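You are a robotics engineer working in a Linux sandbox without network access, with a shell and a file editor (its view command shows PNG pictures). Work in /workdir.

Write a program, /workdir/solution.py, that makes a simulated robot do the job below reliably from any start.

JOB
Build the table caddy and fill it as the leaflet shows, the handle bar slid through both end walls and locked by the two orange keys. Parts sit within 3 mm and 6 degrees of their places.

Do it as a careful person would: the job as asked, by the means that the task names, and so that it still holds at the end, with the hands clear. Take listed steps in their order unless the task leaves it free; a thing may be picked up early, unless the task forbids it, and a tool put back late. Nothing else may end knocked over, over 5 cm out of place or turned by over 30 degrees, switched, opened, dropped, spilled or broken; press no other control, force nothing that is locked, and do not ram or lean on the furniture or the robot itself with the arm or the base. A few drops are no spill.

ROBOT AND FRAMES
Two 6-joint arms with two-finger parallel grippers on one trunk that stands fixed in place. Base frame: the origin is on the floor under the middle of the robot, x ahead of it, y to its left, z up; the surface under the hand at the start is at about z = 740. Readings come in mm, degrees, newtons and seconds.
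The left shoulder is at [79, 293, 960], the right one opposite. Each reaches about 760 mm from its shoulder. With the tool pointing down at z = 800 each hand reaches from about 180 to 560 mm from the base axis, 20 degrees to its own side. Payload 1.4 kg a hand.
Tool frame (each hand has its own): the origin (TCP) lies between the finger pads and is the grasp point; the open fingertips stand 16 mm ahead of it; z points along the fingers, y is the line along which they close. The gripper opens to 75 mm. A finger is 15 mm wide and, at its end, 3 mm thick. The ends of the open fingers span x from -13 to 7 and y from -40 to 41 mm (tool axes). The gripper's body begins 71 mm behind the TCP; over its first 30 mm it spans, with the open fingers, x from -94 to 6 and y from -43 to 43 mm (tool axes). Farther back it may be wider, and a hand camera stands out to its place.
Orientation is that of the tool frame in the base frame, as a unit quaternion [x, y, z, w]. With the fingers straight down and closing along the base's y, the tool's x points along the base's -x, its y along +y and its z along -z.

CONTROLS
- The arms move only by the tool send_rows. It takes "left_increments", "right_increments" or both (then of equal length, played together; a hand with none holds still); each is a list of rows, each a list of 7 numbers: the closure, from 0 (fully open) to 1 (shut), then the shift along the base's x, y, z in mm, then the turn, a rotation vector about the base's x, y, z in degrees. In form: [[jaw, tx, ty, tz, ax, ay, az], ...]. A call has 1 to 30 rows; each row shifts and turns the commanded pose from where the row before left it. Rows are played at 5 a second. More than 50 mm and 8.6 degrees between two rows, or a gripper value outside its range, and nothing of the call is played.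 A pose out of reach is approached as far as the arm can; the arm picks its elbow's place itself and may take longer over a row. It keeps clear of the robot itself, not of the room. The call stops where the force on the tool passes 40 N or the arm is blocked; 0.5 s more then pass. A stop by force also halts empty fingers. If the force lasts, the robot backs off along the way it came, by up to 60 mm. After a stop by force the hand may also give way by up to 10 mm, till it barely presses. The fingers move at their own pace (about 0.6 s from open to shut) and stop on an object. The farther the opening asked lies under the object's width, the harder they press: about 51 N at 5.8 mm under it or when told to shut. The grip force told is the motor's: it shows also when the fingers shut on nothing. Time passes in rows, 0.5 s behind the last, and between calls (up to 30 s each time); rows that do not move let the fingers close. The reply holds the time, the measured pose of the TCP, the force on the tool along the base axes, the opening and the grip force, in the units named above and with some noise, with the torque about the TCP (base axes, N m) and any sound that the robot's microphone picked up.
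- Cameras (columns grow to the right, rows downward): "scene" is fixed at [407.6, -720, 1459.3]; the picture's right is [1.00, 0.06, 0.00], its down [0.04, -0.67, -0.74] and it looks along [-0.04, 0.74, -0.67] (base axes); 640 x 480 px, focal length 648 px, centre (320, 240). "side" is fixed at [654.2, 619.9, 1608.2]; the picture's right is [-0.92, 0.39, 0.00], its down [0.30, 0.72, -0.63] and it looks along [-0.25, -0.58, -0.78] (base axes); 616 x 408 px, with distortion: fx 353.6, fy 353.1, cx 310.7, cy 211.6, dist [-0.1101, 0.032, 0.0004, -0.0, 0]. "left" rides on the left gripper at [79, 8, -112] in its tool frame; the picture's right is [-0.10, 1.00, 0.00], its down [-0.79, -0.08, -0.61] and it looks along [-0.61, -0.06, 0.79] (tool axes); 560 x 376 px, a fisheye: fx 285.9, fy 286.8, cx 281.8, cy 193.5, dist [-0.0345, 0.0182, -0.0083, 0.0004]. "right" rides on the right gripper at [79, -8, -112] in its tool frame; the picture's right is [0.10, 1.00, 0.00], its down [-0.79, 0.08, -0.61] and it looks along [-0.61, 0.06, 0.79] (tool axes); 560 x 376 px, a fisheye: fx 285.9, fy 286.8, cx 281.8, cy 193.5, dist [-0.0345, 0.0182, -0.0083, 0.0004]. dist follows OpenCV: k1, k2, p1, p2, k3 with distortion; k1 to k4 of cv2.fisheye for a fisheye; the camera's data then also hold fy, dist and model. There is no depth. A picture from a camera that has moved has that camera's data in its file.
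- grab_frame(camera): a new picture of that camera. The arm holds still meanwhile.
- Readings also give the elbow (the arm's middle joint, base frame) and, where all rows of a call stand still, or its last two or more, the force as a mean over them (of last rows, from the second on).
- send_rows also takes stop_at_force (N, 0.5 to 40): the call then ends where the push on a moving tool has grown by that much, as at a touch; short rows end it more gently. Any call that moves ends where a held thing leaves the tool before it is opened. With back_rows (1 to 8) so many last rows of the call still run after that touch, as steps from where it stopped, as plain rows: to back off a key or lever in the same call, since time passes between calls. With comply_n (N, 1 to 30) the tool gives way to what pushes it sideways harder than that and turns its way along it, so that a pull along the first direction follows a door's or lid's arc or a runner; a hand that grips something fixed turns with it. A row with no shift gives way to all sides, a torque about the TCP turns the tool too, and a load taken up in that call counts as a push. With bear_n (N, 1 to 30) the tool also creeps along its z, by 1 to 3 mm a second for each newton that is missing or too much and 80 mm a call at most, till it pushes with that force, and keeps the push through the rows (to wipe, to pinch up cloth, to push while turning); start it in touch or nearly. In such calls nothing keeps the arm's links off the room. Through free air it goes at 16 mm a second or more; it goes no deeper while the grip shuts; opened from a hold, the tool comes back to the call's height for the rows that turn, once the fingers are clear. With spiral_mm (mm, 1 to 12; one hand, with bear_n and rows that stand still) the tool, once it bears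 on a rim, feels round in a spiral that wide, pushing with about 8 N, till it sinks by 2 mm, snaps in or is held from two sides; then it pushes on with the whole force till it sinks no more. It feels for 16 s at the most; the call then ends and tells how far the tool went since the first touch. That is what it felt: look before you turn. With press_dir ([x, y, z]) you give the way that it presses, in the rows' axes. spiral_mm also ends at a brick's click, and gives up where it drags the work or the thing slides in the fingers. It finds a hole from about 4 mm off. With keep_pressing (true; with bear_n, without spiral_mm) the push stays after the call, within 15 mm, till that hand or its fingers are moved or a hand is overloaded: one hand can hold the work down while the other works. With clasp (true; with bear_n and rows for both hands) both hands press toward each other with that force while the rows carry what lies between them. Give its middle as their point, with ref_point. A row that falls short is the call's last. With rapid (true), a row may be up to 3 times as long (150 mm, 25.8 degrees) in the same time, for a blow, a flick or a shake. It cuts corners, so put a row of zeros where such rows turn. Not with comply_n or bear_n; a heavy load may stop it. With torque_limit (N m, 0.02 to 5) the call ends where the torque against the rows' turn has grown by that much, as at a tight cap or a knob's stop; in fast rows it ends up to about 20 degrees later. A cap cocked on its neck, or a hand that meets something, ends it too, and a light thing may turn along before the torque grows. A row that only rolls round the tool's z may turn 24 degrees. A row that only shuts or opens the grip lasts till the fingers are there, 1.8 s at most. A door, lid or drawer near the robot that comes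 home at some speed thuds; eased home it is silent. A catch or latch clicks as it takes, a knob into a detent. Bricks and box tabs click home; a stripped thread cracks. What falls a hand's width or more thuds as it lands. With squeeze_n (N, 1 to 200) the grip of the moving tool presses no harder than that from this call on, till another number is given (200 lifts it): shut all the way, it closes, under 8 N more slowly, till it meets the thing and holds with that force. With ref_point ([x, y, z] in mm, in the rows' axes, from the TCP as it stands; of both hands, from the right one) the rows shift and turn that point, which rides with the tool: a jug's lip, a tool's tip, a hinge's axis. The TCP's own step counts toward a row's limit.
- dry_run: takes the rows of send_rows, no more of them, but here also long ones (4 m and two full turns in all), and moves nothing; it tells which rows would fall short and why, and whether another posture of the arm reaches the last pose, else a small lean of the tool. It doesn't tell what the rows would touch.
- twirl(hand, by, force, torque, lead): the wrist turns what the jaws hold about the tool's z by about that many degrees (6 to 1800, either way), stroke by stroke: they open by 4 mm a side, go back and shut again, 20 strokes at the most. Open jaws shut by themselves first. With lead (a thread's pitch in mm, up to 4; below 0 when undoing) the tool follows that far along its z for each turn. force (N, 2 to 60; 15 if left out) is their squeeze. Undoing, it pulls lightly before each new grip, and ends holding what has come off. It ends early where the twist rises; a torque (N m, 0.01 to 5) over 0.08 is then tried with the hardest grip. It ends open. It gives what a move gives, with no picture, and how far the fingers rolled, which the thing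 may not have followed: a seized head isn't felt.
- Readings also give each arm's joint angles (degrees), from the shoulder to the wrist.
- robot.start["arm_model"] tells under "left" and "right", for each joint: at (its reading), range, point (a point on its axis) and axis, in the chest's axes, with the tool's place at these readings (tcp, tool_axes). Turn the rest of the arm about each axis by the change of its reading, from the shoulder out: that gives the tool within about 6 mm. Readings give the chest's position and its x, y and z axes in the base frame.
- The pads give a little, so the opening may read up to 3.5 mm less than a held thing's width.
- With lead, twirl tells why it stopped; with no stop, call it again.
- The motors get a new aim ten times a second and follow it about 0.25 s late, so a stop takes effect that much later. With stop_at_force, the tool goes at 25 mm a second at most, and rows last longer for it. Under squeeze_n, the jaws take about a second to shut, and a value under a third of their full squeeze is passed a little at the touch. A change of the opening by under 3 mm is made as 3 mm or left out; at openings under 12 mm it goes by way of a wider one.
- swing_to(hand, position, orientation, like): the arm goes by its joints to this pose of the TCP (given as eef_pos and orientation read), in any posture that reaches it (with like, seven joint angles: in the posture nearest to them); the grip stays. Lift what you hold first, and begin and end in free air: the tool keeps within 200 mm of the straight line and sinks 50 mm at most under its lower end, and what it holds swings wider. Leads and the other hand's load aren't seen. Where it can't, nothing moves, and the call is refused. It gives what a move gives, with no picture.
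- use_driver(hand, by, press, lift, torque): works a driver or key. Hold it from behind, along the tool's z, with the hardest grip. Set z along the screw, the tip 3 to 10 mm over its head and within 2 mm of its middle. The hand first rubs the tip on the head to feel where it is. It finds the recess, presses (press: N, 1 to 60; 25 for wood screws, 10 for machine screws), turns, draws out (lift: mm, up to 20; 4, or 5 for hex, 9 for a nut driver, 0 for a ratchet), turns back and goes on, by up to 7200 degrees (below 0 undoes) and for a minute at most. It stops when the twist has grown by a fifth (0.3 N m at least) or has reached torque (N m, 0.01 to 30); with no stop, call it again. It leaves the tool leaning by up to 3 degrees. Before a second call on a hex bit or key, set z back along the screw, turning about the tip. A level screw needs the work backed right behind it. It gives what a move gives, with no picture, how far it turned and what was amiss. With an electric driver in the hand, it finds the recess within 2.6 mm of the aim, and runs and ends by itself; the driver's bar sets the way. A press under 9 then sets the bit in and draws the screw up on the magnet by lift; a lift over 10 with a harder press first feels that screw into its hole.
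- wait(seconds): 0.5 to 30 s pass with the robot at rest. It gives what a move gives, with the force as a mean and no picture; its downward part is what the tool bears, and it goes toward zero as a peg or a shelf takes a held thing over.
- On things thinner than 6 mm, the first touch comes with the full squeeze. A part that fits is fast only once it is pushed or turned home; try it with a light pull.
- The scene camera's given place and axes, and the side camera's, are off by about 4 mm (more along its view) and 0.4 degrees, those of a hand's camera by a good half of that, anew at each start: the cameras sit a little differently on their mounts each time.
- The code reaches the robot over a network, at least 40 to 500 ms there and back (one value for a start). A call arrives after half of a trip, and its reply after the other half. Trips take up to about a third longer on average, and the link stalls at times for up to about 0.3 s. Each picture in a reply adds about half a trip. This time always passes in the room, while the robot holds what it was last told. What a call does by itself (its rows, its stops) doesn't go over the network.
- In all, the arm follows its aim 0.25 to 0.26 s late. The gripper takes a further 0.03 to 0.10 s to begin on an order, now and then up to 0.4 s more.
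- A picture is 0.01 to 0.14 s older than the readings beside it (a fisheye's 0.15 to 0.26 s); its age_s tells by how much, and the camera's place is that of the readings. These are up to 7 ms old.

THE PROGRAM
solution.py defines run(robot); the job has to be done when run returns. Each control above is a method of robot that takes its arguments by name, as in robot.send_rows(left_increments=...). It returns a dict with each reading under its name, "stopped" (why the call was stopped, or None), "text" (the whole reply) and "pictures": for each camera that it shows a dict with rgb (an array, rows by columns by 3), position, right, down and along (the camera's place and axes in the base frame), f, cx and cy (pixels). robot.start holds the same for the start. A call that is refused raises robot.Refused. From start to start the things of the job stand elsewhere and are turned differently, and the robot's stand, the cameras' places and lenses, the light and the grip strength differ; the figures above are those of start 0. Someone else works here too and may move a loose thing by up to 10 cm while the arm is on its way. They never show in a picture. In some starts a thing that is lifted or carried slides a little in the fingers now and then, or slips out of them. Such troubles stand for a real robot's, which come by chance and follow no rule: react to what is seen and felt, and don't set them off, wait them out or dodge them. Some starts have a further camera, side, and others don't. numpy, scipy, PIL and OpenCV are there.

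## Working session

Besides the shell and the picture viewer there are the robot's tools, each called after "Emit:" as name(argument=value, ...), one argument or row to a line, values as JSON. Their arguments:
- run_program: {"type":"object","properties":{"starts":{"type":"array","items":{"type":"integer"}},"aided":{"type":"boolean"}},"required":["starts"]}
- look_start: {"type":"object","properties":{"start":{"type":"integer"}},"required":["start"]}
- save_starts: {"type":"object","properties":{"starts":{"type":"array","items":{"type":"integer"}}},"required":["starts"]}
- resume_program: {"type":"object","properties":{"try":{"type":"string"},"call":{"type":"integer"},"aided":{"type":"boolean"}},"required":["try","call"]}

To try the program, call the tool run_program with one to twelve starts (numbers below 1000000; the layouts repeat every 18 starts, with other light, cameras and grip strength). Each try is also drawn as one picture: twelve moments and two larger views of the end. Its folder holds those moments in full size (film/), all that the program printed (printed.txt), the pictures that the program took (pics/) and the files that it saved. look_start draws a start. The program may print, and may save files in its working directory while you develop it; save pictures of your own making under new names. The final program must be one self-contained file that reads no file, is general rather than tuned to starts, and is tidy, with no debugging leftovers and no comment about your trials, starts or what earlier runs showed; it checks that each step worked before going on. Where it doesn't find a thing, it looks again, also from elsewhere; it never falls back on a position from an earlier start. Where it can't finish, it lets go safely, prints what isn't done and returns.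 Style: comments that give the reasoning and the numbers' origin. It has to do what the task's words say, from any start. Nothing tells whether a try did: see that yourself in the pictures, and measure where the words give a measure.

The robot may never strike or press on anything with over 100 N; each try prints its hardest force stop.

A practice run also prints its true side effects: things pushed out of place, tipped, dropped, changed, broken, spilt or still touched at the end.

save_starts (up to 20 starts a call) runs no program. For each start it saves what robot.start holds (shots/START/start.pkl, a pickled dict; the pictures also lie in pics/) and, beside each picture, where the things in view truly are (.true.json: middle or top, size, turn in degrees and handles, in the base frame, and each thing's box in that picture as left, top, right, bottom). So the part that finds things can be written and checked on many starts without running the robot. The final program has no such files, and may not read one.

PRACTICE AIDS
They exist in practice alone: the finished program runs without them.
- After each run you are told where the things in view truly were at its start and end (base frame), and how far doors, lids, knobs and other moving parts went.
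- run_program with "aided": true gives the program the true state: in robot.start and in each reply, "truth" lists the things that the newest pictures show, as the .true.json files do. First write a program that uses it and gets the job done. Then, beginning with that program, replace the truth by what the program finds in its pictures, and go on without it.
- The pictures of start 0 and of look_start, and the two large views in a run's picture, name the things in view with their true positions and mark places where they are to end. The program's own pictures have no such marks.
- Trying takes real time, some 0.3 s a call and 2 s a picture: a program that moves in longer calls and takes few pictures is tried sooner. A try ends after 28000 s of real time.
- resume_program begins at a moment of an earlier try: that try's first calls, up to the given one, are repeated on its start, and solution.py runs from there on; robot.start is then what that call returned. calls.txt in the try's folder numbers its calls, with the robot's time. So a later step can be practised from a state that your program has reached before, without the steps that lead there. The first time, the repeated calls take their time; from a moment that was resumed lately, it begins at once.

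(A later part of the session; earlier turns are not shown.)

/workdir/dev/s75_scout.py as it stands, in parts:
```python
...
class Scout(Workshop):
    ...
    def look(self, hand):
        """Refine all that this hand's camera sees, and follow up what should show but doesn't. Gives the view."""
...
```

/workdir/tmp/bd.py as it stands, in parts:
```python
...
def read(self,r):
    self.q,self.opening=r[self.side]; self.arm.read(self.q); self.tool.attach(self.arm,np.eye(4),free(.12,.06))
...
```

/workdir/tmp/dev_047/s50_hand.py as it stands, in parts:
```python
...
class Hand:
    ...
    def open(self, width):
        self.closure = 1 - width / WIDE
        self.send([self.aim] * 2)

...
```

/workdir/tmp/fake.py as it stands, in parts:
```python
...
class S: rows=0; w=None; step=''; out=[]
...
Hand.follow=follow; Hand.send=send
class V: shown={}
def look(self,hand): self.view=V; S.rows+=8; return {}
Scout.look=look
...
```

```bash
cd /workdir; cat tmp/res.py; cat tmp/full.py; cat tmp/build.py; cat dev/harness.py
```

```text
import sys; sys.path.insert(0,'/workdir/dev')
from harness import *
CK={13:'/workdir/runs/032_start13/ck/560.pk',16:'/workdir/runs/032_start16/ck/545.pk'}
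@main
def run(robot):
    w=restore(robot,CK[start_no()]); del w.todo[0]
    while w.todo:
        w.persist(w.fit,*w.todo[0]); w.mark(w.todo[0][0].name); del w.todo[0]
    w.withdraw()
import sys; sys.path.insert(0,'/workdir/dev')
from harness import *
@main
def run(robot):
    B.run(robot)
"""python tmp/build.py: dev/s*.py -> tmp/final.py"""
import glob,re,ast,collections
out=open('/workdir/dev/header.txt').read()
for f in sorted(glob.glob('/workdir/dev/s[0-9][0-9]_*.py')):
    L=[l for l in open(f).read().split('\n') if not re.match(r'(from|import) ',l) and not l.endswith('# dev') and not re.match(r'\s*self\.(note|mark|trail)\(',l)]
    out+='\n\n'+'\n'.join(L).strip('\n')+'\n'
open('/workdir/tmp/final.py','w').write(out)
tree=ast.parse(out)
words=collections.Counter(re.findall(r'[A-Za-z_]\w*',re.sub(r'#.*','',re.sub(r'(?s)""".*?"""','',out))))
names={n.name for n in ast.walk(tree) if isinstance(n,(ast.FunctionDef,ast.ClassDef))}|{n.id for n in ast.walk(tree) if isinstance(n,ast.Name) and isinstance(n.ctx,ast.Store)}|{n.attr for n in ast.walk(tree) if isinstance(n,ast.Attribute) and isinstance(n.ctx,ast.Store)}
print('used once:',sorted(n for n in names if words[n]<2))
for fn in ast.walk(tree):
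    if isinstance(fn,ast.FunctionDef):
        loads={n.id for n in ast.walk(fn) if isinstance(n,ast.Name) and isinstance(n.ctx,ast.Load)}
        dead={n.id for n in ast.walk(fn) if isinstance(n,ast.Name) and isinstance(n.ctx,ast.Store)}|{a.arg for a in fn.args.args}
        dead-=loads|{'_','self'}
        if dead: print('unused in',fn.name,dead)
L=out.split('\n'); print(len(L),'lines; longest',max(map(len,L)),'; over 140:',sum(len(l)>140 for l in L))
ns={}; exec(compile(out,'final','exec'),ns); assert 'run' in ns
"""dev only: logging, overlays, checkpoints, truth-based start"""
import sys,os,re,time,pickle,traceback
sys.path[:0]=['/workdir/dev','/workdir/tmp']
from s85_build import *
import s85_build as B
import tools as TL
from truth import SH,truth
np.set_printoptions(precision=2,suppress=True,linewidth=200,legacy='1.25')
class G: n=0; t=0; pic=0; last=None; t0=time.time(); log=None; truth=None; shop=None
def log(*a):
    if G.log is None: G.log=open('log.txt','a')
    print('[%d %.0fs]'%(G.n,G.t),*a,file=G.log,flush=True)
class Proxy:
    def __init__(s,r): s.r=r; s.start=r.start; s.Refused=r.Refused
    def __getattr__(s,k):
        f=getattr(s.r,k)
        def g(**kw):
            rep=f(**kw); G.n+=1; G.t=rep.get('t',G.t); G.last=rep
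            if rep.get('truth'): G.truth=rep['truth']
            if rep.get('stopped'): log('STOPPED',rep['stopped'])
            for key in rep:
                if 'reach' in key or 'sound' in key or 'hear' in key: log(key,rep[key])
            return rep
        return g
def start_no(): return int(re.search(r'start(\d+)',os.getcwd()).group(1))
def snap(v,text=''):
    os.makedirs('ov',exist_ok=True); TL.save('ov/%03d.png'%G.n,TL.draw(v,2,text='%d %s'%(G.n,text)))
def short(sup): return ' '.join('%s:%d'%(t.name.replace(' ','')[:6],100*u) for t,u in sup.items())
_look=Scout.look
def look(self,hand,*a,**k):
    v=_look(self,hand,*a,**k); log('  look',hand.side[0],short(v.support),errors(self)); snap(v,hand.side); return v
Scout.look=look
def errors(w):
    """truth minus belief of the held part, against the base"""
    def cen(p): return put(p.pose()@p.shape.axes,p.shape.box.mean(0))
    def tru(p):
        c=[t for t in G.truth or [] if p.name in t['name']]
        return min(c,key=lambda t:np.linalg.norm(t['centre']-cen(p))) if c else None
    out=''
    for h in w.hands:
        p=h.load
        if p is not None and tru(p) and tru(w.base):
            out+='| ERR %s %s tilt %s/%.0f'%(p.name,np.round(np.array(tru(p)['centre'])-tru(w.base)['centre']-cen(p)+cen(w.base),1),tru(p).get('tilt'),np.degrees(np.arccos(min(1,p.pose()[2,2]))))
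    return out
def checkpoint(shop,name=''):
    r=shop.robot; shop.robot=None
    for h in shop.hands: h.robot=None
    shop.__dict__.pop('view',None)
    for h in shop.hands: h.lens.__dict__.update(source=None,raw=None,image=None,match=None,warm=None,cool=None,bright=None)
    os.makedirs('ck',exist_ok=True); pickle.dump((shop,G.n),open('ck/%d.pk'%G.n,'wb')); log('CHECKPOINT',G.n,name)
    shop.robot=r
    for h in shop.hands: h.robot=r
def restore(robot,f):
    shop,G.n=pickle.load(open(f,'rb')); shop.robot=robot
    for h in shop.hands: h.robot=robot
    for p in shop.things:
        if isinstance(p,Part) and not hasattr(p,'home'): p.home=(p.parent,p.anchor) if p.parent in(shop.left_rack,shop.right_rack,shop.key_block) else None
    for p in shop.things:
        if isinstance(p,Part) and not hasattr(p,'slants'):
            new=end_wall(Belief()) if p in shop.ends else None
            p.slants=new.slants if new else [] if p.width>6 else [(4,2),(7,3.5),(10,9)]
            if new: p.opening,p.lift=new.opening,new.lift
    for p in shop.things:
        if isinstance(p,Part) and not hasattr(p,'webs'): p.webs=[]
    for h in shop.hands:
        h.__dict__.setdefault('pinching',False)
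        if not hasattr(h.lens,'white'):
            from wb import load
            h.lens.white=View(load(os.path.dirname(f)+'/../pics/000_%s.png'%h.side)).white
    return shop
def truth_init(w,s):
    dx,dy=SH[s%18]; T=truth(s)
    w.left_rack.attach(None,level(470+dx,250+dy,758,-90),flat(2,.5)); w.right_rack.attach(None,level(470+dx,-155+dy,758,-90),flat(2,.5)); w.key_block.attach(None,level(385+dx,-295+dy,764,-90),flat(2,.5))
    for p,y in zip(w.walls,(-45,0,45)): p.stand_in(w.left_rack,level(0,y,0))
    for p,y in zip([w.cross]+w.ends,(-45,0,45)): p.stand_in(w.right_rack,level(0,y,-12))
    for p,y in zip(w.keys,(-22,22)): p.stand_in(w.key_block,level(0,y,0))
    t=T['caddy base']; w.base.attach(None,level(*t[:2],752,t[3]),flat(2,1)); t=T['handle bar']; w.bar.attach(None,level(*t),flat(2,1)); w.cradle.attach(None,level(*t),EXACT)
    for p in w.bottles: p.attach(None,level(*T[p.name][:2],740),flat(2,0))
def true(*names):
    return ' '.join('%s %s y%s t%s;'%(t['name'],np.int32(t['centre']),t['yaw'],t.get('tilt')) for t in G.truth or [] if any(n in t['name'] for n in names))
def main(body):
    def run(robot):
        try: body(Proxy(robot))
        except Exception:
            log(traceback.format_exc())
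            if G.shop: checkpoint(G.shop,'failure')
        log('real %.0f s'%(time.time()-G.t0))
    return run
def note(self,*a): G.shop=self; log(*a,*['F %s'%G.last[s+'_contact_force'] for s in ('left','right') if G.last and s+'_contact_force' in G.last and self.hands[s=='right'].load])
Workshop.note=note
def audit():
    """true places in the true base's axes"""
    T={}
    b=[t for t in G.truth or [] if 'caddy base' in t['name']]
    if not b: return ''
    B=level(*b[0]['centre'],b[0]['yaw'])
    return ' '.join('%s %s;'%(t['name'][:6],np.round(put(inv(B),t['centre']),0).astype(int).tolist()) for t in G.truth if t is not b[0] and np.abs(put(inv(B),t['centre'])[:2]).max()<75)
def mark(self,name): G.shop=self; log('TRUE',true('base',name),audit() if name=='key' else ''); checkpoint(self,name)
Workshop.mark=mark

def trail(self,way,goal,pressed,ran):
    miss=goal-self.q; cart=np.concatenate(gap(*self.chain.place(np.array([self.q,goal]))[0]))
    with open('moves.txt','a') as f: print(G.n,self.side[0],int(pressed),int(ran),int(self.load is not None),*np.round(np.r_[way,miss,cart,STICTION,self.q,self.force],3),file=f)
Hand.trail=trail

def keep(self,views):
    """pictures for offline work on fallen parts"""
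    checkpoint(self,'views')
    pickle.dump(([dict(pic=v.source,readings={k:x for k,x in v.readings.items() if k not in('pictures','truth')},name=[k for k,c in self.cameras.items() if c is v.camera][0]) for v in views],G.truth),open('ck/views%d.pk'%G.n,'wb'))
    log('TRUTH',true(*[t.name for t in self.things if not t.known()]))
Workshop.keep=keep
_init=View.__init__
def init(self,picture,*a): _init(self,picture,*a); self.source=picture
View.__init__=init

# ---- deliberate drops, to practise the recovery
class D: armed=None; rng=np.random.default_rng(0)
_send=Hand.send
def send(self,aims,**k):
    if D.armed and self.load is not None and sys._getframe(2).f_code.co_name=='travel':
        D.armed=None; n=int(D.rng.uniform(0.15,0.85)*len(aims)); log('DROP',self.load.name,'row',n,'of',len(aims))
        r=self.robot; count=[0]
        class P:
            def send_rows(s,**kw):
                rows=kw[self.side+'_increments']
                for row in rows:
                    count[0]+=1
                    if n<count[0]<=n+3: row[0]=round(1-(self.span+8)/WIDE,2)
                return r.send_rows(**kw)
        self.robot=P()
        try: return _send(self,aims[:n+2],**k)
        finally: self.robot=r
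    return _send(self,aims,**k)
Hand.send=send
def versus(w,p):
    c=put(p.pose()@p.shape.axes,p.shape.box.mean(0)); T=[t for t in G.truth or [] if p.name in t['name']]
    if not T: return 'no truth'
    t=min(T,key=lambda t:np.linalg.norm(t['centre']-c))
    return 'belief %s tilt %.0f | truth %s yaw %s tilt %s'%(np.round(c,1),np.degrees(np.arccos(np.clip(p.pose()[2,2],-1,1))),t['centre'],t['yaw'],t.get('tilt'))
_rec=Scout.recover
def recover(self,thing):
    _rec(self,thing); log('FOUND',thing.name,versus(self,thing))
Scout.recover=recover
```

```bash
cd /workdir; export OMP_NUM_THREADS=1; python - <<'E'
s=open('tmp/fake.py').read()
s=s.replace("class V: shown={}\ndef look(self,hand): self.view=V; S.rows+=8; return {}","class V: shown={}; support={}\ndef look(self,hand): S.rows+=8; return V")
open('tmp/fake.py','w').write(s)
E
python tmp/build.py; cat dev/s70_shop.py dev/s75_scout.py
```

```text
used once: ['run']
2800 lines; longest 160 ; over 140: 28
from s60_plan import *
import copy

# ---------------------------------------------------------------- the robot at its table

REST = np.array([10.0, -22, 88, 97, 0, 0])   # drawn back and up, out of the other arm's way
CROSS_SPOTS = [(side * x, 0, z, x / 60 + (z - 34) / 15) for x, z in ((15, 34), (22, 34), (34, 34), (24, 39), (31, 39)) for side in (1, -1)]
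# The higher spots on the bar are for when it lies on the table.
BAR_SPOTS = [(side * x, 0, z, (x - 78) / 15 + 1.5 * (z - 0.5)) for x, z in ((78, 0.5), (83, 0.5), (80, 3.5)) for side in (1, -1)]


def notched(part, height):
    """The web between a sheet's end and its outer notch is 10.8 mm wide; opened to 15 mm, a finger is in the notch's middle."""
    return part.with_web(10.8, 15, [(65.5, height)])


def tabbed(belief, name, shape):
    return notched(Part(belief, name, shape, 6, [(0, 0, 21, 0), (-12, 0, 26, 0.3), (12, 0, 26, 0.3)], 42, 22, 13), 38)


def end_wall(belief):
    spots = [(0, 0, 113, 0)] + [(side * x, 0, z, cost) for x, z, cost in ((17, 103, 0.2), (32, 82, 0.6), (48, 58, 1.2)) for side in (1, -1)]
    part = Part(belief, "end wall", END_WALL, 6, spots, 48, 28, 80)
    part.opening = 30   # its top may lean by 9 mm in the rack
    part.slants = [(tilt, 2 + tilt / 4) for tilt in (7, 10, 13, 16)]
    return notched(part, 10)


def bottle(belief, name, profiles, paint):
    """Bottles are held by their caps, which stay above the walls; one that lies on its side may be taken by its body first."""
    (radius, low), (_, high) = profiles[1][:2]
    part = Part(belief, name, Bottle(profiles, paint), 2 * radius, [(0, 0, (low + high) / 2 + 1.7, 0)], 40, 15, 48, range(-45, 46, 9), 20)
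    part.webs = [Web(42, 62, [spin @ pose((-8, 0, 28), rot(Y, 90)) for spin in part.turns])]
    return part


def orange_key(belief):
    """A fallen key is pinched across its stem; if that is hemmed in, it is first moved by its head or from end to end."""
    part = Part(belief, "key", KEY, 6, [(0, 0, 20, 0)], 28, 26, 27)
    return part.with_web(7, 17, [(0, -11)]).with_web(20, 30, [(0, 19)]).with_web(47, 57, [(0, 6.5)], 0)


def placed(things):
    return [(thing.shape, thing.pose()) for thing in things]


class Workshop:
    def __init__(self, robot):
        self.robot, self.belief = robot, Belief()
        belief, self.rng = self.belief, self.belief.rng
        self.hands = [Hand(robot, belief, side) for side in ("left", "right")]
        self.cameras = {hand.side: hand.camera for hand in self.hands}
        self.cameras["scene"] = Frame(belief).attach(None, View(robot.start["pictures"]["scene"]).told, np.array([4, 4, 7, 0.4, 0.4, 0.4]))
        self.left_rack, self.right_rack = Frame(belief, "left rack", LEFT_RACK), Frame(belief, "right rack", RIGHT_RACK)
        self.key_block, self.cradle = Frame(belief, "key block", KEY_BLOCK), Frame(belief, "cradle", CRADLE)
        # The base is pinched between its edge and an outer slot, in which one fingertip then stands 3.5 mm deep or more.
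        self.base = Part(belief, "base", BASE, 75 - PITCH - 3.15, [(x - 2, 68.7, 2, 0) for x in (-28, 28)], 25, 0, 0, (8, 0, -10, -20, -30))
        self.base.opening = 22
        self.walls = [tabbed(belief, "side wall", SIDE_WALL), tabbed(belief, "tabbed divider", DIVIDER), tabbed(belief, "side wall", SIDE_WALL)]
        self.cross = notched(Part(belief, "cross divider", CROSS, 6, CROSS_SPOTS, 32, 24, 48), 10)
        self.ends = [end_wall(belief), end_wall(belief)]
        self.bottles = [bottle(belief, "salt shaker", SHAKER, WHITE), bottle(belief, "pepper shaker", SHAKER, BLACK),
                        bottle(belief, "sauce bottle", SQUEEZER, RED), bottle(belief, "mustard bottle", SQUEEZER, YELLOW)]
        self.bar = Part(belief, "handle bar", BAR, 16, BAR_SPOTS, 30, 25, 148).with_web(16, 28, [(0, 0), (40, 0), (75, 0)], 0)
        self.keys = [orange_key(belief), orange_key(belief)]
        for sheet, y in zip(self.walls, (-45, 0, 45)):
            sheet.stand_in(self.left_rack, level(0, y, 0))
        for sheet, y in zip([self.cross] + self.ends, (-45, 0, 45)):
            sheet.stand_in(self.right_rack, level(0, y, -12))
        for part, y in zip(self.keys, (-22, 22)):
            part.stand_in(self.key_block, level(0, y, 0))
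        self.things = [self.left_rack, self.right_rack, self.key_block, self.cradle, self.base, *self.walls, self.cross,
                       *self.ends, *self.bottles, self.bar, *self.keys]

    def partner(self, hand):
        return self.hands[hand is self.hands[0]]

    def bodies(self, but=()):
        return placed(thing for thing in self.things if thing.known() and thing not in but)

    def obstacles(self, but=(), reach=0.0):
        """The leaflet stands just behind the racks, except where a thing to be reached shows that it doesn't."""
        if not self.right_rack.known():
            return [(UNSEEN, np.eye(4)), (BACKDROP, pose((560, 0, TABLE)))]
        x, y = self.right_rack.pose()[:2, 3]
        return self.bodies(but) + [(BACKDROP, pose((max(x + 82, reach + 35), 0, TABLE))), (NEIGHBOURS, pose((0, y, TABLE)))]

    def robot_bodies(self):
        links = [(Balls(centres[0], radii), np.eye(4)) for centres, radii in (hand.balls(hand.q, BODY_BALLS[-3:]) for hand in self.hands)]
        return links + [body for hand in self.hands for body in hand_bodies(hand.pose(), hand.opening)]

    def occluders(self, but):
        return self.bodies(but) + self.robot_bodies()

    def picture(self, name):
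        readings = self.robot.wait(seconds=0.5)   # the joints creep for a moment, and the picture is older than the readings
        first = next((hand.lens for hand in self.hands if hand.side == name), None)
        view = View(self.robot.grab_frame(camera=name)["pictures"][name], first)
        view.readings, view.camera = readings, self.cameras[name]
        self.recall(view)
        return view

    def recall(self, view):
        """Set the arms' model to the moment of this picture."""
        for hand in self.hands:
            hand.read(view.readings)
        view.pose = view.camera.pose()

    def refine(self, view, things=None):
        """Fit all known things in a picture. Gives each visible thing's support."""
        self.recall(view)
        support = self.belief.fit(view, view.camera, [thing for thing in things or self.things if thing.known()], self.occluders)
        view.support.update(support)
        return support

    def sight_fingertips(self, hand, view):
        for tip, side in zip(hand.tips, (1, -1)):
            tip.attach(hand.tool, pose((0, side * hand.opening / 2, 0)), np.array([0.1, 0.15, 0.1, 0, 0, 0]))
        return self.belief.settle(view, hand.camera, hand.tips, lambda things: [])

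    # ------------------------------------------------ planned moves

    def balls_of(self, hand):
        return hand_balls(hand.opening) if hand.load is None else hand.load.balls(inv(hand.load.local()), hand.span)

    def swept(self, hand, q=None):
        centres, radii = hand.balls(hand.q if q is None else q, self.balls_of(hand))
        return centres.reshape(-1, 3), np.tile(radii, len(centres))

    def travel(self, hand, goal):
        """Travel to these angles if there is a free way as the other arm stands. True if there was."""
        other, load = self.partner(hand), hand.load
        if np.abs(other.q - REST).max() > 3 and between(*self.swept(hand, goal), *self.swept(other)) < 25:
            return False
        reach = hand.arm.place(np.array([hand.q, goal]))[0][:, 0, 3].max()
        upright = load.local()[:3, 2] if load is not None and load.round and load.upright() else None
        way = plan_way(hand, hand.q, goal, self.balls_of(hand), self.obstacles([load], reach), self.swept(other), self.rng, upright)
        if way:
            hand.travel(way)
        return bool(way)

    def go(self, hand, goal):
        """Travel to these angles. The other arm draws back if it has to, and if this one hems it in, this one draws back first."""
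        other = self.partner(hand)
        if hand.chain.margin(goal).min() < 0.5:
            raise Trouble(f"the {hand.side} hand can't reach")
        if self.travel(hand, goal):
            return
        if not self.travel(other, REST) and self.travel(hand, REST):
            self.travel(other, REST)
        if not self.travel(hand, goal):
            raise Trouble(f"no free way for the {hand.side} hand")

    def viewpoints(self, hand, target, bodies, keep_off, count=5000):
        """Random arm poses that are free and have the target in the clear part of the picture, above the fingertips."""
        rng = self.rng
        off, side = np.radians(rng.uniform(6, 45, count)), np.radians(rng.uniform(-30, 30, count))
        spot = hand.camera.local()[:3, 3] + rng.uniform(180, 340, (count, 1)) * np.c_[
            -np.sin(off) * np.cos(side), np.sin(side), np.cos(off) * np.cos(side)]
        azimuth = np.degrees(np.arctan2(*(target - hand.chain.root)[1::-1]))
        tools = hand.chain.place(rng.uniform([azimuth - 30, 0, 90, 10, -65, -105], [azimuth + 30, 0, 90, 115, 65, 105], (count, 6)))[0]
        tools[:, :3, 3] = target - np.einsum("nij,nj->ni", tools[:, :3, :3], spot)
        q = hand.arm.solve(tools)
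        q = q[hand.chain.margin(q).min(1) > 6]
        big = keep_off[1] > 20
        q = q[arm_room(hand, q, BODY_BALLS[-4:-2], [], (keep_off[0][big], keep_off[1][big])) > 12]   # a quick first sieve
        return q[arm_room(hand, q, hand_balls(hand.opening), bodies, keep_off) > 18]

    def insight(self, hand, tool, first, second, rest, spot):
        """What a picture from this tool pose would tell about the first bodies against the second, as an inverse covariance at `spot`."""
        view = copy.copy(hand.lens)
        view.pose = tool @ hand.camera.local()
        edges = view.edges(first + second + rest + hand_bodies(tool, hand.opening), len(first + second))
        rows = np.sum(view.slopes(edges["point"]) * edges["normal"][:, :, None], 1) @ twists(pose(spot))
        own = edges["body"] < len(first)
        return np.linalg.inv(sum(np.linalg.inv(part.T @ part + 0.02 * np.eye(6)) for part in (rows[own], rows[~own])))

    def vantage(self, hand, target, doubt, keep_off):
        """Bring a hand's camera to the view of the target that leaves the least doubt(tool pose), clear of the balls `keep_off`."""
        other = self.partner(hand)
        bodies, balls = self.obstacles([other.load]), hand_balls(hand.opening)
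        options = self.viewpoints(hand, target, bodies, keep_off)
        eyes = (hand.arm.place(options)[0] @ hand.camera.local())[:, :3, 3] - target
        options = options[np.argsort(np.linalg.norm(eyes, axis=1) + 0.5 * eyes[:, 2] + self.rng.uniform(0, 90, len(eyes)))[:28]]
        if arm_room(hand, hand.q, balls, bodies, keep_off)[0] > 7 and np.linalg.norm(hand.pose()[:3, 3] - target) < 300:
            options = np.vstack([options, hand.q])
        costs = [doubt(hand.arm.place(q)[0]) * (1 if np.array_equal(q, hand.q) else 1.2 + np.abs(q - hand.q).max() / 600) for q in options]
        for q in options[np.argsort(costs)[:6]]:
            if np.array_equal(q, hand.q):
                return
            way = plan_way(hand, hand.q, q, balls, bodies, self.swept(other), self.rng)
            if way:
                return hand.travel(way)
        if not self.travel(hand, REST):
            raise Trouble(f"the {hand.side} hand can't get out of the way")

    def watch(self, worker, tools, spot, out, targets):
        """Bring the other hand's camera to where it best shows the worker's load (with the tool at tools[0]) against the targets.

        It keeps clear of the worker at all these tool poses. What counts is the fit at `spot`, across the direction `out`."""
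        hand, load = self.partner(worker), worker.load
        held, seen, rest = [(load.shape, tools[0] @ load.local())], placed(targets), self.bodies([load, *targets])
        # The worker's own camera counts for less: it can't see a sheet slide, and of a glossy bottle little but the cap.
        known = self.insight(worker, tools[0], held, seen, rest, spot) * (0.02 if load.round else 0.3) + 0.1 * np.eye(6)
        known[:3, :3] += 4 * load.round * np.outer(tools[0][:3, 1], tools[0][:3, 1])   # the pads centre a cap
        weights = np.r_[1 - 0.6 * out ** 2, np.zeros(3) if load.round else 0.3 + 0.2 * out ** 2]
        rest = rest + hand_bodies(tools[0], worker.opening)

        def doubt(tool):
            return np.sqrt(weights @ np.diag(np.linalg.inv(known + self.insight(hand, tool, held, seen, rest, spot))))

        self.vantage(hand, spot, doubt, self.swept(worker, np.vstack([worker.solve(tools), worker.q])))
from s70_shop import *

# ---------------------------------------------------------------- finding things

# Angles from which the hands' cameras overlook the table between them, the fingers well above all that stands on it.
LOOKOUTS = {"left": [(15, 0, 75, 85, 0, 10), (-30, 5, 72, 83, 0, -20), (-5, -10, 90, 100, 0, 0)],
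            "right": [(35, 5, 72, 83, 0, 20), (0, 0, 75, 85, 0, 0), (15, -10, 90, 100, 0, 10)]}


class Scout(Workshop):
    front = AREA[0, 0, 0]   # x of the table's near edge

    def family(self, thing):
        return [thing] + [other for other in self.things if other.parent is thing]

    def searchable(self, name):
        view = self.picture(name)
        view.prepare_search(self.robot_bodies())
        return view

    def overlook(self, hands, jitter):
        """Pictures from the lookouts, each moved at random by up to `jitter` degrees, and from the scene camera."""
        views = []
        for hand in hands:
            for q in LOOKOUTS[hand.side]:
                q = q + jitter * self.rng.uniform(-1, 1, 6) * (1, 0.3, 0.3, 0.6, 1, 2)
                self.go(hand, np.clip(q, *(hand.chain.limits + (3, -3)).T))
                views.append(self.searchable(hand.side))
                self.sight_fingertips(hand, views[-1])
                self.refine(views[-1])
        return views + [self.searchable("scene")]

    def bears_out(self, thing, views):
        """Fit a thing with all that stands in it. Gives the share of its edges found."""
        found = shown = 0
        for view in views:
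            for member, share in self.refine(view, self.family(thing)).items():
                found, shown = found + share * view.shown[member], shown + view.shown[member]
            if found < SEEN * shown:
                break
        return found / (shown + 100)   # a few edges prove little

    def try_guesses(self, thing, views, guesses, best=0.4):
        """Check the first few guesses in all pictures and keep the best, if a share above `best` of its edges is found.

        A guess is a pose, with the view that shows it level there, or with None if it may lie anyhow."""
        belief = self.belief
        before = kept = belief.x.copy(), belief.cov.copy(), thing.anchor
        tried = []
        for view, place in guesses:
            fresh = not any(np.linalg.norm(gap(place, other)) < 15 for other in tried)
            if fresh and len(tried) < 8 and (best < 0.62 or view is None):
                tried.append(place)
                belief.x, belief.cov = before[0].copy(), before[1].copy()
                if view is None:
                    thing.attach(None, place, free(3, 3))
                else:
                    self.recall(view)
                    thing.spot(place, flat(5, 4), view.camera, place[2, 3])
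                share = self.bears_out(thing, sorted(views, key=lambda other: (other is not view, np.linalg.norm(gap(other.pose, place)[0]))))
                self.note("   guess", thing.name, place[:3, 3], round(yaw_of(place)), round(share, 2))
                if share > best:
                    best, kept = share, (belief.x.copy(), belief.cov.copy(), thing.anchor)
        belief.x, belief.cov, thing.anchor = kept
        self.recall(views[-1])
        return kept is not before

    def find_plate(self, thing, height, views, allowed):
        """Search for something flat that lies at this height."""
        sheets = [part for part in self.family(thing)[1:] if not part.round]
        bodies = [(thing.shape, pose((0, 0, height)))] + [(part.shape, pose((0, 0, height)) @ part.local()) for part in sheets]
        for view in views:
            self.recall(view)
        return self.try_guesses(thing, views, [(view, shifted(place, height * Z)) for _, view, place in stencil_guesses(views, bodies, allowed)])

    def turn_base(self, views):
        """The bare base is square but for its slots: turn it by a quarter if they then fall on dark streaks with wood on both sides."""
        lines = np.array([[(x, y + across, 0) for across in (-11, -2, 0, 2, 11)] for x in (-33, -28, -23, 23, 28, 33) for y in (-PITCH, 0, PITCH)])
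        streaks = np.zeros(2)
        for view in views:
            self.recall(view)
            at = view.pixels([put(self.base.pose() @ level(0, 0, 0, yaw), lines) for yaw in (0, 90)])
            light, wood = view.lookup(view.bright[None], 0, at), view.lookup(view.match, WOOD, at) * view.inside(at)
            streaks += np.sum(soft(light[..., 1:-1].min(2) / light[..., ::4].min(2), 0.9, 0.6) * wood[..., ::4].min(2), 1)
        self.note("   slots", streaks)
        if streaks[1] > 2 * streaks[0] + 2:
            self.base.attach(None, self.base.pose() @ level(0, 0, 0, 90), flat(3, 1))
            for view in views:
                self.refine(view, [self.base])

    def find_bottle(self, part, views, allowed):
        for view in views:
            self.recall(view)
        others = self.bodies([part])
        middles = np.c_[AREA[allowed], np.full(allowed.sum(), TABLE + 12)]
        allowed = allowed.copy()
        allowed[allowed] = room_around(middles[:, None], np.zeros(1), others) > 11.9
        guesses = bottle_guesses(views, part.shape, allowed, others, 3)
        self.note("   guess", part.name, [(round(score, 2), place[:2, 3]) for score, place in guesses])
        for place in [place for score, place in guesses if score > 0.3]:
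            before = self.belief.x.copy(), self.belief.cov.copy(), part.parent, part.anchor
            part.attach(None, place, flat(3, 0))
            supports = [self.refine(view, [part]).get(part, 0) for view in views]
            self.note("      borne out", np.round(supports, 2))
            if max(supports) > 0.5:   # a shadow may pass for the black bottle, but has no such outline
                return True
            self.belief.x, self.belief.cov, part.parent, part.anchor = before
        return False

    def survey(self):
        """Find everything; what isn't found is looked for again from other places."""
        views = []
        for jitter in (0, 10, 15, 15):
            views = views[-7:] + self.overlook(self.hands, jitter)
            for thing, height in ((self.right_rack, 18), (self.left_rack, 18), (self.key_block, 24), (self.base, 12), (self.bar, 18)):
                if not thing.known():
                    self.find_plate(thing, TABLE + height, views, AREA[..., 0] > self.front)
            if self.base.known():
                self.turn_base(views)
            if self.bar.known():
                self.cradle.attach(None, self.bar.pose(), EXACT)
            if self.right_rack.known() and self.left_rack.known():
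                for view in views:
                    self.recall(view)
                self.front = table_front(views, min(put(place @ shape.axes, shape.corners)[:, 0].min() for shape, place in self.bodies()) + 10)[0]
                for part in self.bottles:
                    if not part.known():
                        self.find_bottle(part, views, (AREA[..., 0] > self.front + 15) & (AREA[..., 0] < self.right_rack.pose()[0, 3] + 200))
            missing = [thing.name for thing in self.things if not thing.known()]
            if not missing:
                return
        raise Trouble("can't find the " + ", ".join(missing))

    def relocate(self, thing, views):
        """Search round a loose thing's last place: someone may have moved it by up to 10 cm."""
        last = thing.pose()
        allowed = (np.linalg.norm(AREA - last[:2, 3], axis=2) < 135) & (AREA[..., 0] > self.front)
        if thing in self.bottles:
            return self.find_bottle(thing, views, allowed)
        found = self.find_plate(thing, last[2, 3], views, allowed)
        # of the ways round that look much the same, the one nearest to the last holds
        turned = yaw_of(thing.pose()) - yaw_of(last)
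        back = wrap(turned, 90 if self.family(thing) == [self.base] else 180) - turned
        if abs(back) > 1:
            thing.attach(None, thing.pose() @ level(0, 0, 0, back), flat(2, 1))
            self.refine(views[0], self.family(thing))
        return found

    def find_fallen(self, part, views):
        """Search for a part that may lie anyhow near where it was last seen. It may also have stayed there, or dropped back."""
        for view in views:
            self.recall(view)
        known, middle = self.bodies([part]), put(part.shape.axes, part.shape.box.mean(0))
        looks = (lambda places: bottle_scores(views, part.shape, places, known)) if part.round else plate_scorer(views, part.shape, known)

        def score(places):
            middles = put_all(places, [middle])
            return looks(places) * (middles[:, 0, 0] > self.front) * (room_around(middles, np.zeros(1), known, far=20) > 16 * part.round - 4)

        guesses = fallen_guesses(part.shape, score, [place for place in (part.last_seen, part.taken_from) if place is not None], self.rng)
        if not self.try_guesses(part, views, [(None, place) for place in guesses], 0.1 if part.shape.paint == WHITE else 0.35):
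            return False
        place = part.pose()
        if part.home and part.upright() and np.linalg.norm(put(place, middle) - put(part.home[0].pose() @ part.home[1], middle)) < 8:
            part.stand_in(*part.home)
        elif not part.round:
            self.settle_sheet(part)
        elif place[2, 2] > 0.98:
            part.attach(None, pose(put(place, 60 * Z) - 60 * Z), np.array([2, 2, 1, 0, 0, 0]))
        else:
            across = unit(np.cross(Z, place[:3, 2]))
            part.attach(None, pose(place[:3, 3], np.c_[np.cross(across, place[:3, 2]), across, place[:3, 2]]), free(1.5, 1.5))
        return True

    def settle_sheet(self, part):
        """The tilt of a narrow part is hard to see from afar. If it may lie flat on the table, it is taken to."""
        place, shape = part.pose(), part.shape
        if part is self.bar and place[2, 2] < 0:   # it is the same on both faces, and its grips are reckoned from above
            place = place @ pose(r=rot(X, 180))
            part.attach(None, place, free(1, 1))
        lying = part.lying(place)
        if np.abs(put(lying @ shape.axes, shape.corners) - put(place @ shape.axes, shape.corners)).max() < 4.5:
            part.attach(None, lying, EXACT).loosen(np.array([1.5, 1.5, 0.7, 0.3, 0.3, 1.5]), pose(lying[:3, 3]))

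    def recover(self, thing):
        """Look for a part that was dropped or isn't where it should be, from all lookouts and again from others."""
        moved = thing.known() and thing in (self.base, self.bar, *self.bottles) and thing.upright()
        if thing.known():
            thing.last_seen = thing.pose()
        for jitter in (0, 10, 15):
            views = self.overlook([hand for hand in self.hands if hand.load is None], jitter)
            self.keep(views)   # dev
            if (moved and self.relocate(thing, views)) or (thing is not self.base and self.find_fallen(thing, views)):
                return
        raise Trouble(f"can't find the {thing.name}")

    def look(self, hand):
        """Refine all that this hand's camera sees, and follow up what should show but doesn't. Gives the view."""
        view = self.picture(hand.side)
        support = self.refine(view)
        for thing in [self.base] + self.bottles:
            if thing.parent is None and support.get(thing, 1) < SEEN and view.shown[thing] > 30 and thing.upright():
                view.prepare_search(self.robot_bodies())
                if self.relocate(thing, [view, self.searchable("scene")]):
                    support[thing] = 1.0
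        if support.get(self.base, 0) > SEEN and self.family(self.base) == [self.base]:
            self.turn_base([view])
        view.support = support
        return view
```

```bash
cd /workdir; cat dev/s80_hold.py
```

```text
from s75_scout import *

# ---------------------------------------------------------------- taking and carrying

IN_HAND = np.array([1.2, 0.3, 1.2, 0.4, 1.2, 0.3])   # between the pads a part can only sit off within their plane
NUDGED = flat(0.5, 0.3)                              # how far a touch may shift the caddy
LEANING = np.array([0, 0, 0, 0.4, 0, 0])             # how far the bar may rock an end wall in its notches
SLIPPING = np.array([1.2, 0, 0, 0, 0, 0])            # how far a touch may push the bar along its slots


def squared(part, grip):
    """The pads press a part flat between them: the nearest grip for which that holds."""
    closing = unit(grip[:3, 1] * ((1, 1, 0) if part.round else (0, 1, 0)))
    r, pad = turn(np.cross(grip[:3, 1], closing)) @ grip[:3, :3], put(grip, PAD)
    return pose(pad - (pad @ closing) * closing - r @ PAD, r)


def slant(part, grip):
    """By how many degrees the fingers lean out of a sheet's plane."""
    return np.degrees(np.arcsin(abs(grip[1, 2]))) if part.slants else 0


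def gripping(part, grip):
    """The tool's pose for a grip. The fingers go round a sheet that leans in its rack, but they don't lean with it."""
    tool = part.pose() @ grip
    return pose(tool[:3, 3], (part.parent.pose() @ part.anchor @ grip)[:3, :3]) if part.racked() else tool


class Seat:
    """Where a part belongs: a pose in the axes of its host, or of the room."""

    def __init__(self, host, local):
        self.host, self.local = host, local

    def pose(self):
        return self.local if self.host is None else self.host.pose() @ self.local

    def offset(self, part):
        """How far a part is from the seat, along and about the seat's axes."""
        return np.concatenate(gap(np.eye(4), inv(self.pose()) @ part.pose()))

    def tool(self, part, shift):
        """The tool's pose that holds the part this far from the seat."""
        return self.pose() @ pose(shift) @ inv(part.local())


class Handler(Scout):
    def holder(self, part):
        return next((hand for hand in self.hands if hand.load is part), None)

    def disturb(self, doubt=NUDGED):
        """The caddy has been touched: it may have slid along, and the bar's friction may keep its end walls leaning."""
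        self.base.loosen(doubt)
        if self.bar.parent is self.base:
            self.bar.loosen(SLIPPING)
        for end in self.ends:
            if self.threaded(end):
                end.loosen(LEANING)

    def threaded(self, end):
        """Whether the bar is in this end wall's slot, or just before it."""
        if end.parent is not self.base or not self.bar.known():
            return False
        return np.all(np.abs(put(inv(self.bar.pose()) @ end.pose(), (0, 0, BAR_Z))) < (100, 8, 8))

    def seat_costs(self, hand, part, seat, grips):
        return seat_costs(hand, part, seat, grips, self.obstacles([part], seat[0, 3] + 100))

    def choose(self, part, place, seat):
        """The cost, the hand and the tool's pose on the part that best suit both taking it from `place` and seating it."""
        options = []
        for hand in [hand for hand in self.hands if hand.load in (None, part)]:
            costs, tools = pick_costs(hand, part, place, self.obstacles([part], place[0, 3]))
            fit = np.flatnonzero(np.isfinite(costs))
            if len(fit):
                costs[fit] += self.seat_costs(hand, part, seat, part.grips[fit]).min(1)
            options.append((costs.min(), hand, tools[costs.argmin()]))
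        return min(options, key=lambda option: option[0])

    def can_seat(self, part, seat):
        """Whether a part can go to its seat without a change of grip, from where it is or as it is held."""
        hand = self.holder(part)
        if hand is None:
            return np.isfinite(self.choose(part, part.pose(), seat.pose())[0])
        return not hand.pinching and np.isfinite(self.seat_costs(hand, part, seat.pose(), inv(part.local())[None]).min())

    def look_at(self, hand, part):
        """Look at a part that is to be taken. Gives its support. A sheet in its rack is seen edge on; the rack vouches for it."""
        if not part.racked():
            return self.look(hand).support.get(part, 1)
        rack = part.parent
        part.loosen(4 * LEANING)   # its slot lets it lean by 4 degrees
        self.refit([self.look(hand)], rack, [flat(2.5, 0.4), flat(5, 0.8)])   # the arm's model is least sure at the end of its reach
        return 1

    def reach_for(self, hand, part, grip, opening, wary):
        """Bring the open fingers to a part, just clear of it. False if it turns out to be elsewhere.

        wary: a loose part has to show in the picture, else it is searched for."""
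        place = part.pose()
        self.note(part.name, hand.side, grip[:3, 3], grip[:3, 2])
        hand.open(opening)
        self.go(hand, hand.solve(gripping(part, grip) @ pose((0, 0, -part.standoff))))
        if self.look_at(hand, part) < SEEN and part.parent is None and wary:
            self.recover(part)
            return False
        return np.linalg.norm(gap(place, part.pose())[0]) < 12

    def refit(self, views, thing, doubts, about=None):
        """Fit a thing again with more and more doubt; a fit is kept only if these fresh pictures bear it out clearly better.

        Gives its support in each of them that should show enough of it."""
        views = [view for view in views if thing in view.support and view.shown[thing] > 20]
        supports = [view.support[thing] for view in views]
        for doubt in doubts:
            if sum(supports) + 0.2 < 0.95 * len(views):
                before = self.belief.x.copy(), self.belief.cov.copy()
                thing.loosen(doubt, about)
                again = [self.refine(view, self.family(thing)).get(thing, 0) for view in views]
                if sum(again) > max(sum(supports) + 0.2, 0.45 * len(views)):
                    self.note("   REFIT", thing.name, np.round(supports, 2), np.round(again, 2))
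                    supports = again
                else:
                    self.belief.x, self.belief.cov = before
        return supports or [1]

    def grasp(self, part, seat):
        """Close a hand on a part where it stands. Gives the hand."""
        if part.racked():
            part.stand_in(*part.home)
        for attempt in range(4):
            cost, hand, grip = self.choose(part, part.pose(), seat.pose())
            if not np.isfinite(cost):
                raise Trouble(f"no way to hold the {part.name}")
            if self.reach_for(hand, part, grip, part.opening + slant(part, grip) / 2, attempt == 0):
                part.taken_from = part.pose()
                self.close_on(hand, part, grip)
                return hand
        raise Trouble(f"the {part.name} doesn't stay in one place")

    def ease_out(self, hand, part, grip):
        """Fingers that shut at a slant lever a tall sheet against the side of its slot, where it jams, and pull the hand along.

        So they shut lightly, and the hand swings about its wrist against that pull until the sheet is out and lies flat between the pads."""
        upright = part.parent.pose() @ part.anchor
        tool, outward = upright @ grip, np.sign(grip[1, 2]) * upright[:3, 1]
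        for _ in range(4):
            hand.shut(6)
            against = 0
            for height in range(0, 33, 3):
                against = max(against - 1.5 * gap(tool, hand.pose())[0] @ outward, 0)
                if against > 14:   # twice what a light grip takes, so the fingers have bitten harder than told
                    break
                swung = turn(np.cross(tool[:3, 2], outward) * against / 200) @ tool[:3, :3]
                hand.trace([pose(tool[:3, 3] + against * outward + height * Z, swung)], pressed=True)
                self.note("   lifted", height, round(against, 1), hand.opening, gap(tool, hand.pose())[0])
                if hand.opening < part.width + 0.8:
                    return
            hand.relax()
            hand.open(part.opening)
            hand.arrive(tool)
        raise Trouble(f"the {part.name} jams in its rack")

    def close_on(self, hand, part, grip):
        """Put the open fingers round a part and shut them."""
        hand.arrive(gripping(part, grip) @ pose((0, 0, -part.standoff)), 2.0)
        if not hand.glide(gripping(part, grip), stop_at_force=20):
            raise Trouble(f"the fingers don't get round the {part.name}")
        place = part.pose()
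        self.look_at(hand, part)
        if np.linalg.norm(gap(place, part.pose())[0]) > 8:
            raise Trouble(f"the {part.name} was moved")
        hand.arrive(gripping(part, grip))
        planned, grip = grip, squared(part, inv(part.pose()) @ hand.pose())
        if part in self.ends and part.racked() and slant(part, planned) > 1:
            self.ease_out(hand, part, planned)
        hand.shut(part.force)
        self.note("   shut", hand.opening)
        if not hand.holds(part.width):
            if part.racked() or (part.round and self.holder(part) is None):
                part.lose()
            raise Trouble(f"missed the {part.name}")
        if part.round:
            grip = level(0, 0, 0, 90 - np.degrees(np.arctan2(grip[1, 1], grip[0, 1]))) @ grip
        hand.load, hand.span, hand.pinching = part, part.width, False
        part.attach(hand.tool, inv(grip), EXACT).loosen(IN_HAND, hand.pose() @ pose(PAD))

    def straddle(self, hand, part, grip):
        """Lower the fingertips on both sides of a flat part's web. A finger has little room in a slot, so this may take some tries."""
        normal = part.shape.axes[:3, 2]
        up = -np.sign(normal @ grip[:3, 2]) * normal
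        for _ in range(8):
            hand.arrive(part.pose() @ pose(7.5 * up) @ grip)
            self.look(hand)
            hand.arrive(part.pose() @ pose(7.5 * up) @ grip, 0.8)
            hand.glide(part.pose() @ pose(-3.2 * up) @ grip, 3, pressed=True)
            part.loosen(NUDGED if part is self.base else free(0.7, 0.7))
            self.note("pinch", gap(grip, inv(part.pose()) @ hand.pose()))
            if gap(grip, inv(part.pose()) @ hand.pose())[0] @ up < 0:
                return
        raise Trouble(f"can't get the fingers round the {part.name}")

    def get_clear(self, hand, least=0):
        """Draw a hand straight back, or its load up (the bar out of its slots), by at least so far and until it is in free air."""
        load, tool = hand.load, hand.pose()
        if load is None:
            hand.open(max(hand.opening + 8, 14) if hand.closure == 1 else hand.opening)
            way, balls, room = -tool[:3, 2], hand_balls(hand.opening), 3
        else:
            way = load.pose()[:3, :3] @ load.way_out(inv(load.local())) if load is self.bar and any(map(self.threaded, self.ends)) else Z
            balls, room = self.balls_of(hand)[-len(load.skin):], 7   # more than a bottle's play in its cell
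        tools = np.array([shifted(tool, far * way) for far in np.arange(least, 190, 4)])
        clear = (room_at(tools, balls, self.bodies([load]))[:-1] > room) | (hand.chain.margin(hand.solve(tools[1:])).min(1) < 1)
        if least or not clear[0]:
            goal = tools[np.argmax(clear)]
            hand.glide(goal, 4, pressed=True)
            if load is not None and gap(hand.pose(), goal)[0] @ way > 12 and hand.force > 15:
                hand.relax()
                hand.load = None
                load.lose()
                raise Trouble(f"the {load.name} is stuck")

    def fetch(self, part, seat):
        """Have a part in hand, just before its seat. Gives the hand, the seat turned the best way, and the way out of it."""
        hand = self.holder(part)
        if hand is None:
            hand = self.grasp(part, seat)
            self.get_clear(hand, max(part.lift + part.taken_from[2, 3] - part.pose()[2, 3], 0))
        grip = inv(part.local())
        costs = self.seat_costs(hand, part, seat.pose(), grip[None])[0]
        if not np.isfinite(costs.min()):
            raise Trouble(f"can't reach the {part.name}'s place")
        seat, out = Seat(seat.host, seat.local @ part.turns[costs.argmin()]), part.way_out(grip)
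        self.go(hand, hand.solve(seat.tool(part, (part.entry + 12) * out)))
        return hand, seat, out

    def observe(self, hand, seat, out, far, spot=(0, 0, 0)):
        """Bring the other camera up to watch the load go in from this far, and look; spot: where it has to fit, in the seat's axes."""
        part, place = hand.load, seat.pose()
        tools = [seat.tool(part, share * far * out) for share in (1, 0.5, 0)]
        tools = np.array(tools + [tools[-1] @ pose((0, 0, -part.standoff))])
        self.watch(hand, tools, put(place, spot), place[:3, :3] @ out, self.family(self.bar if seat.host is self.bar else self.base))
        self.inspect(hand)

    def inspect(self, hand):
        """Look at the load from both hands. It may have slid in the fingers since the last time, which shows from the side."""
        part, pads = hand.load, hand.pose() @ pose(PAD)
        part.loosen(IN_HAND * (0.5, 0.2, 0.5, 0.2, 0.5, 0.2), pads)
        before = part.local()   # dev
        views = [self.look(self.partner(hand)), self.look(hand)]
        supports = self.refit(views, part, [IN_HAND * (size, 1, size, 1, size, 1) for size in (3, 8)], pads)
        slid = np.concatenate(gap(inv(before) @ pose(PAD), inv(part.local()) @ pose(PAD)))   # dev
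        if np.abs(slid).max() > 1.5:   # dev
            self.note("   SLID", slid)
        if np.mean(supports) < SEEN:
            raise Trouble(f"can't see how the {part.name} sits in the fingers")

    def release(self, hand, host, local, doubt):
        """Let go of the load, which is taken to stand at this pose, and draw the fingers back."""
        part = hand.load
        if not part.round:   # a bottle isn't pressed down, and would be shifted by it
            hand.relax()
        hand.load = None
        hand.open(hand.span + 8)
        part.attach(host, local, doubt)
        hand.glide(hand.pose() @ pose((0, 0, -part.standoff)), 6)
        self.disturb()
```

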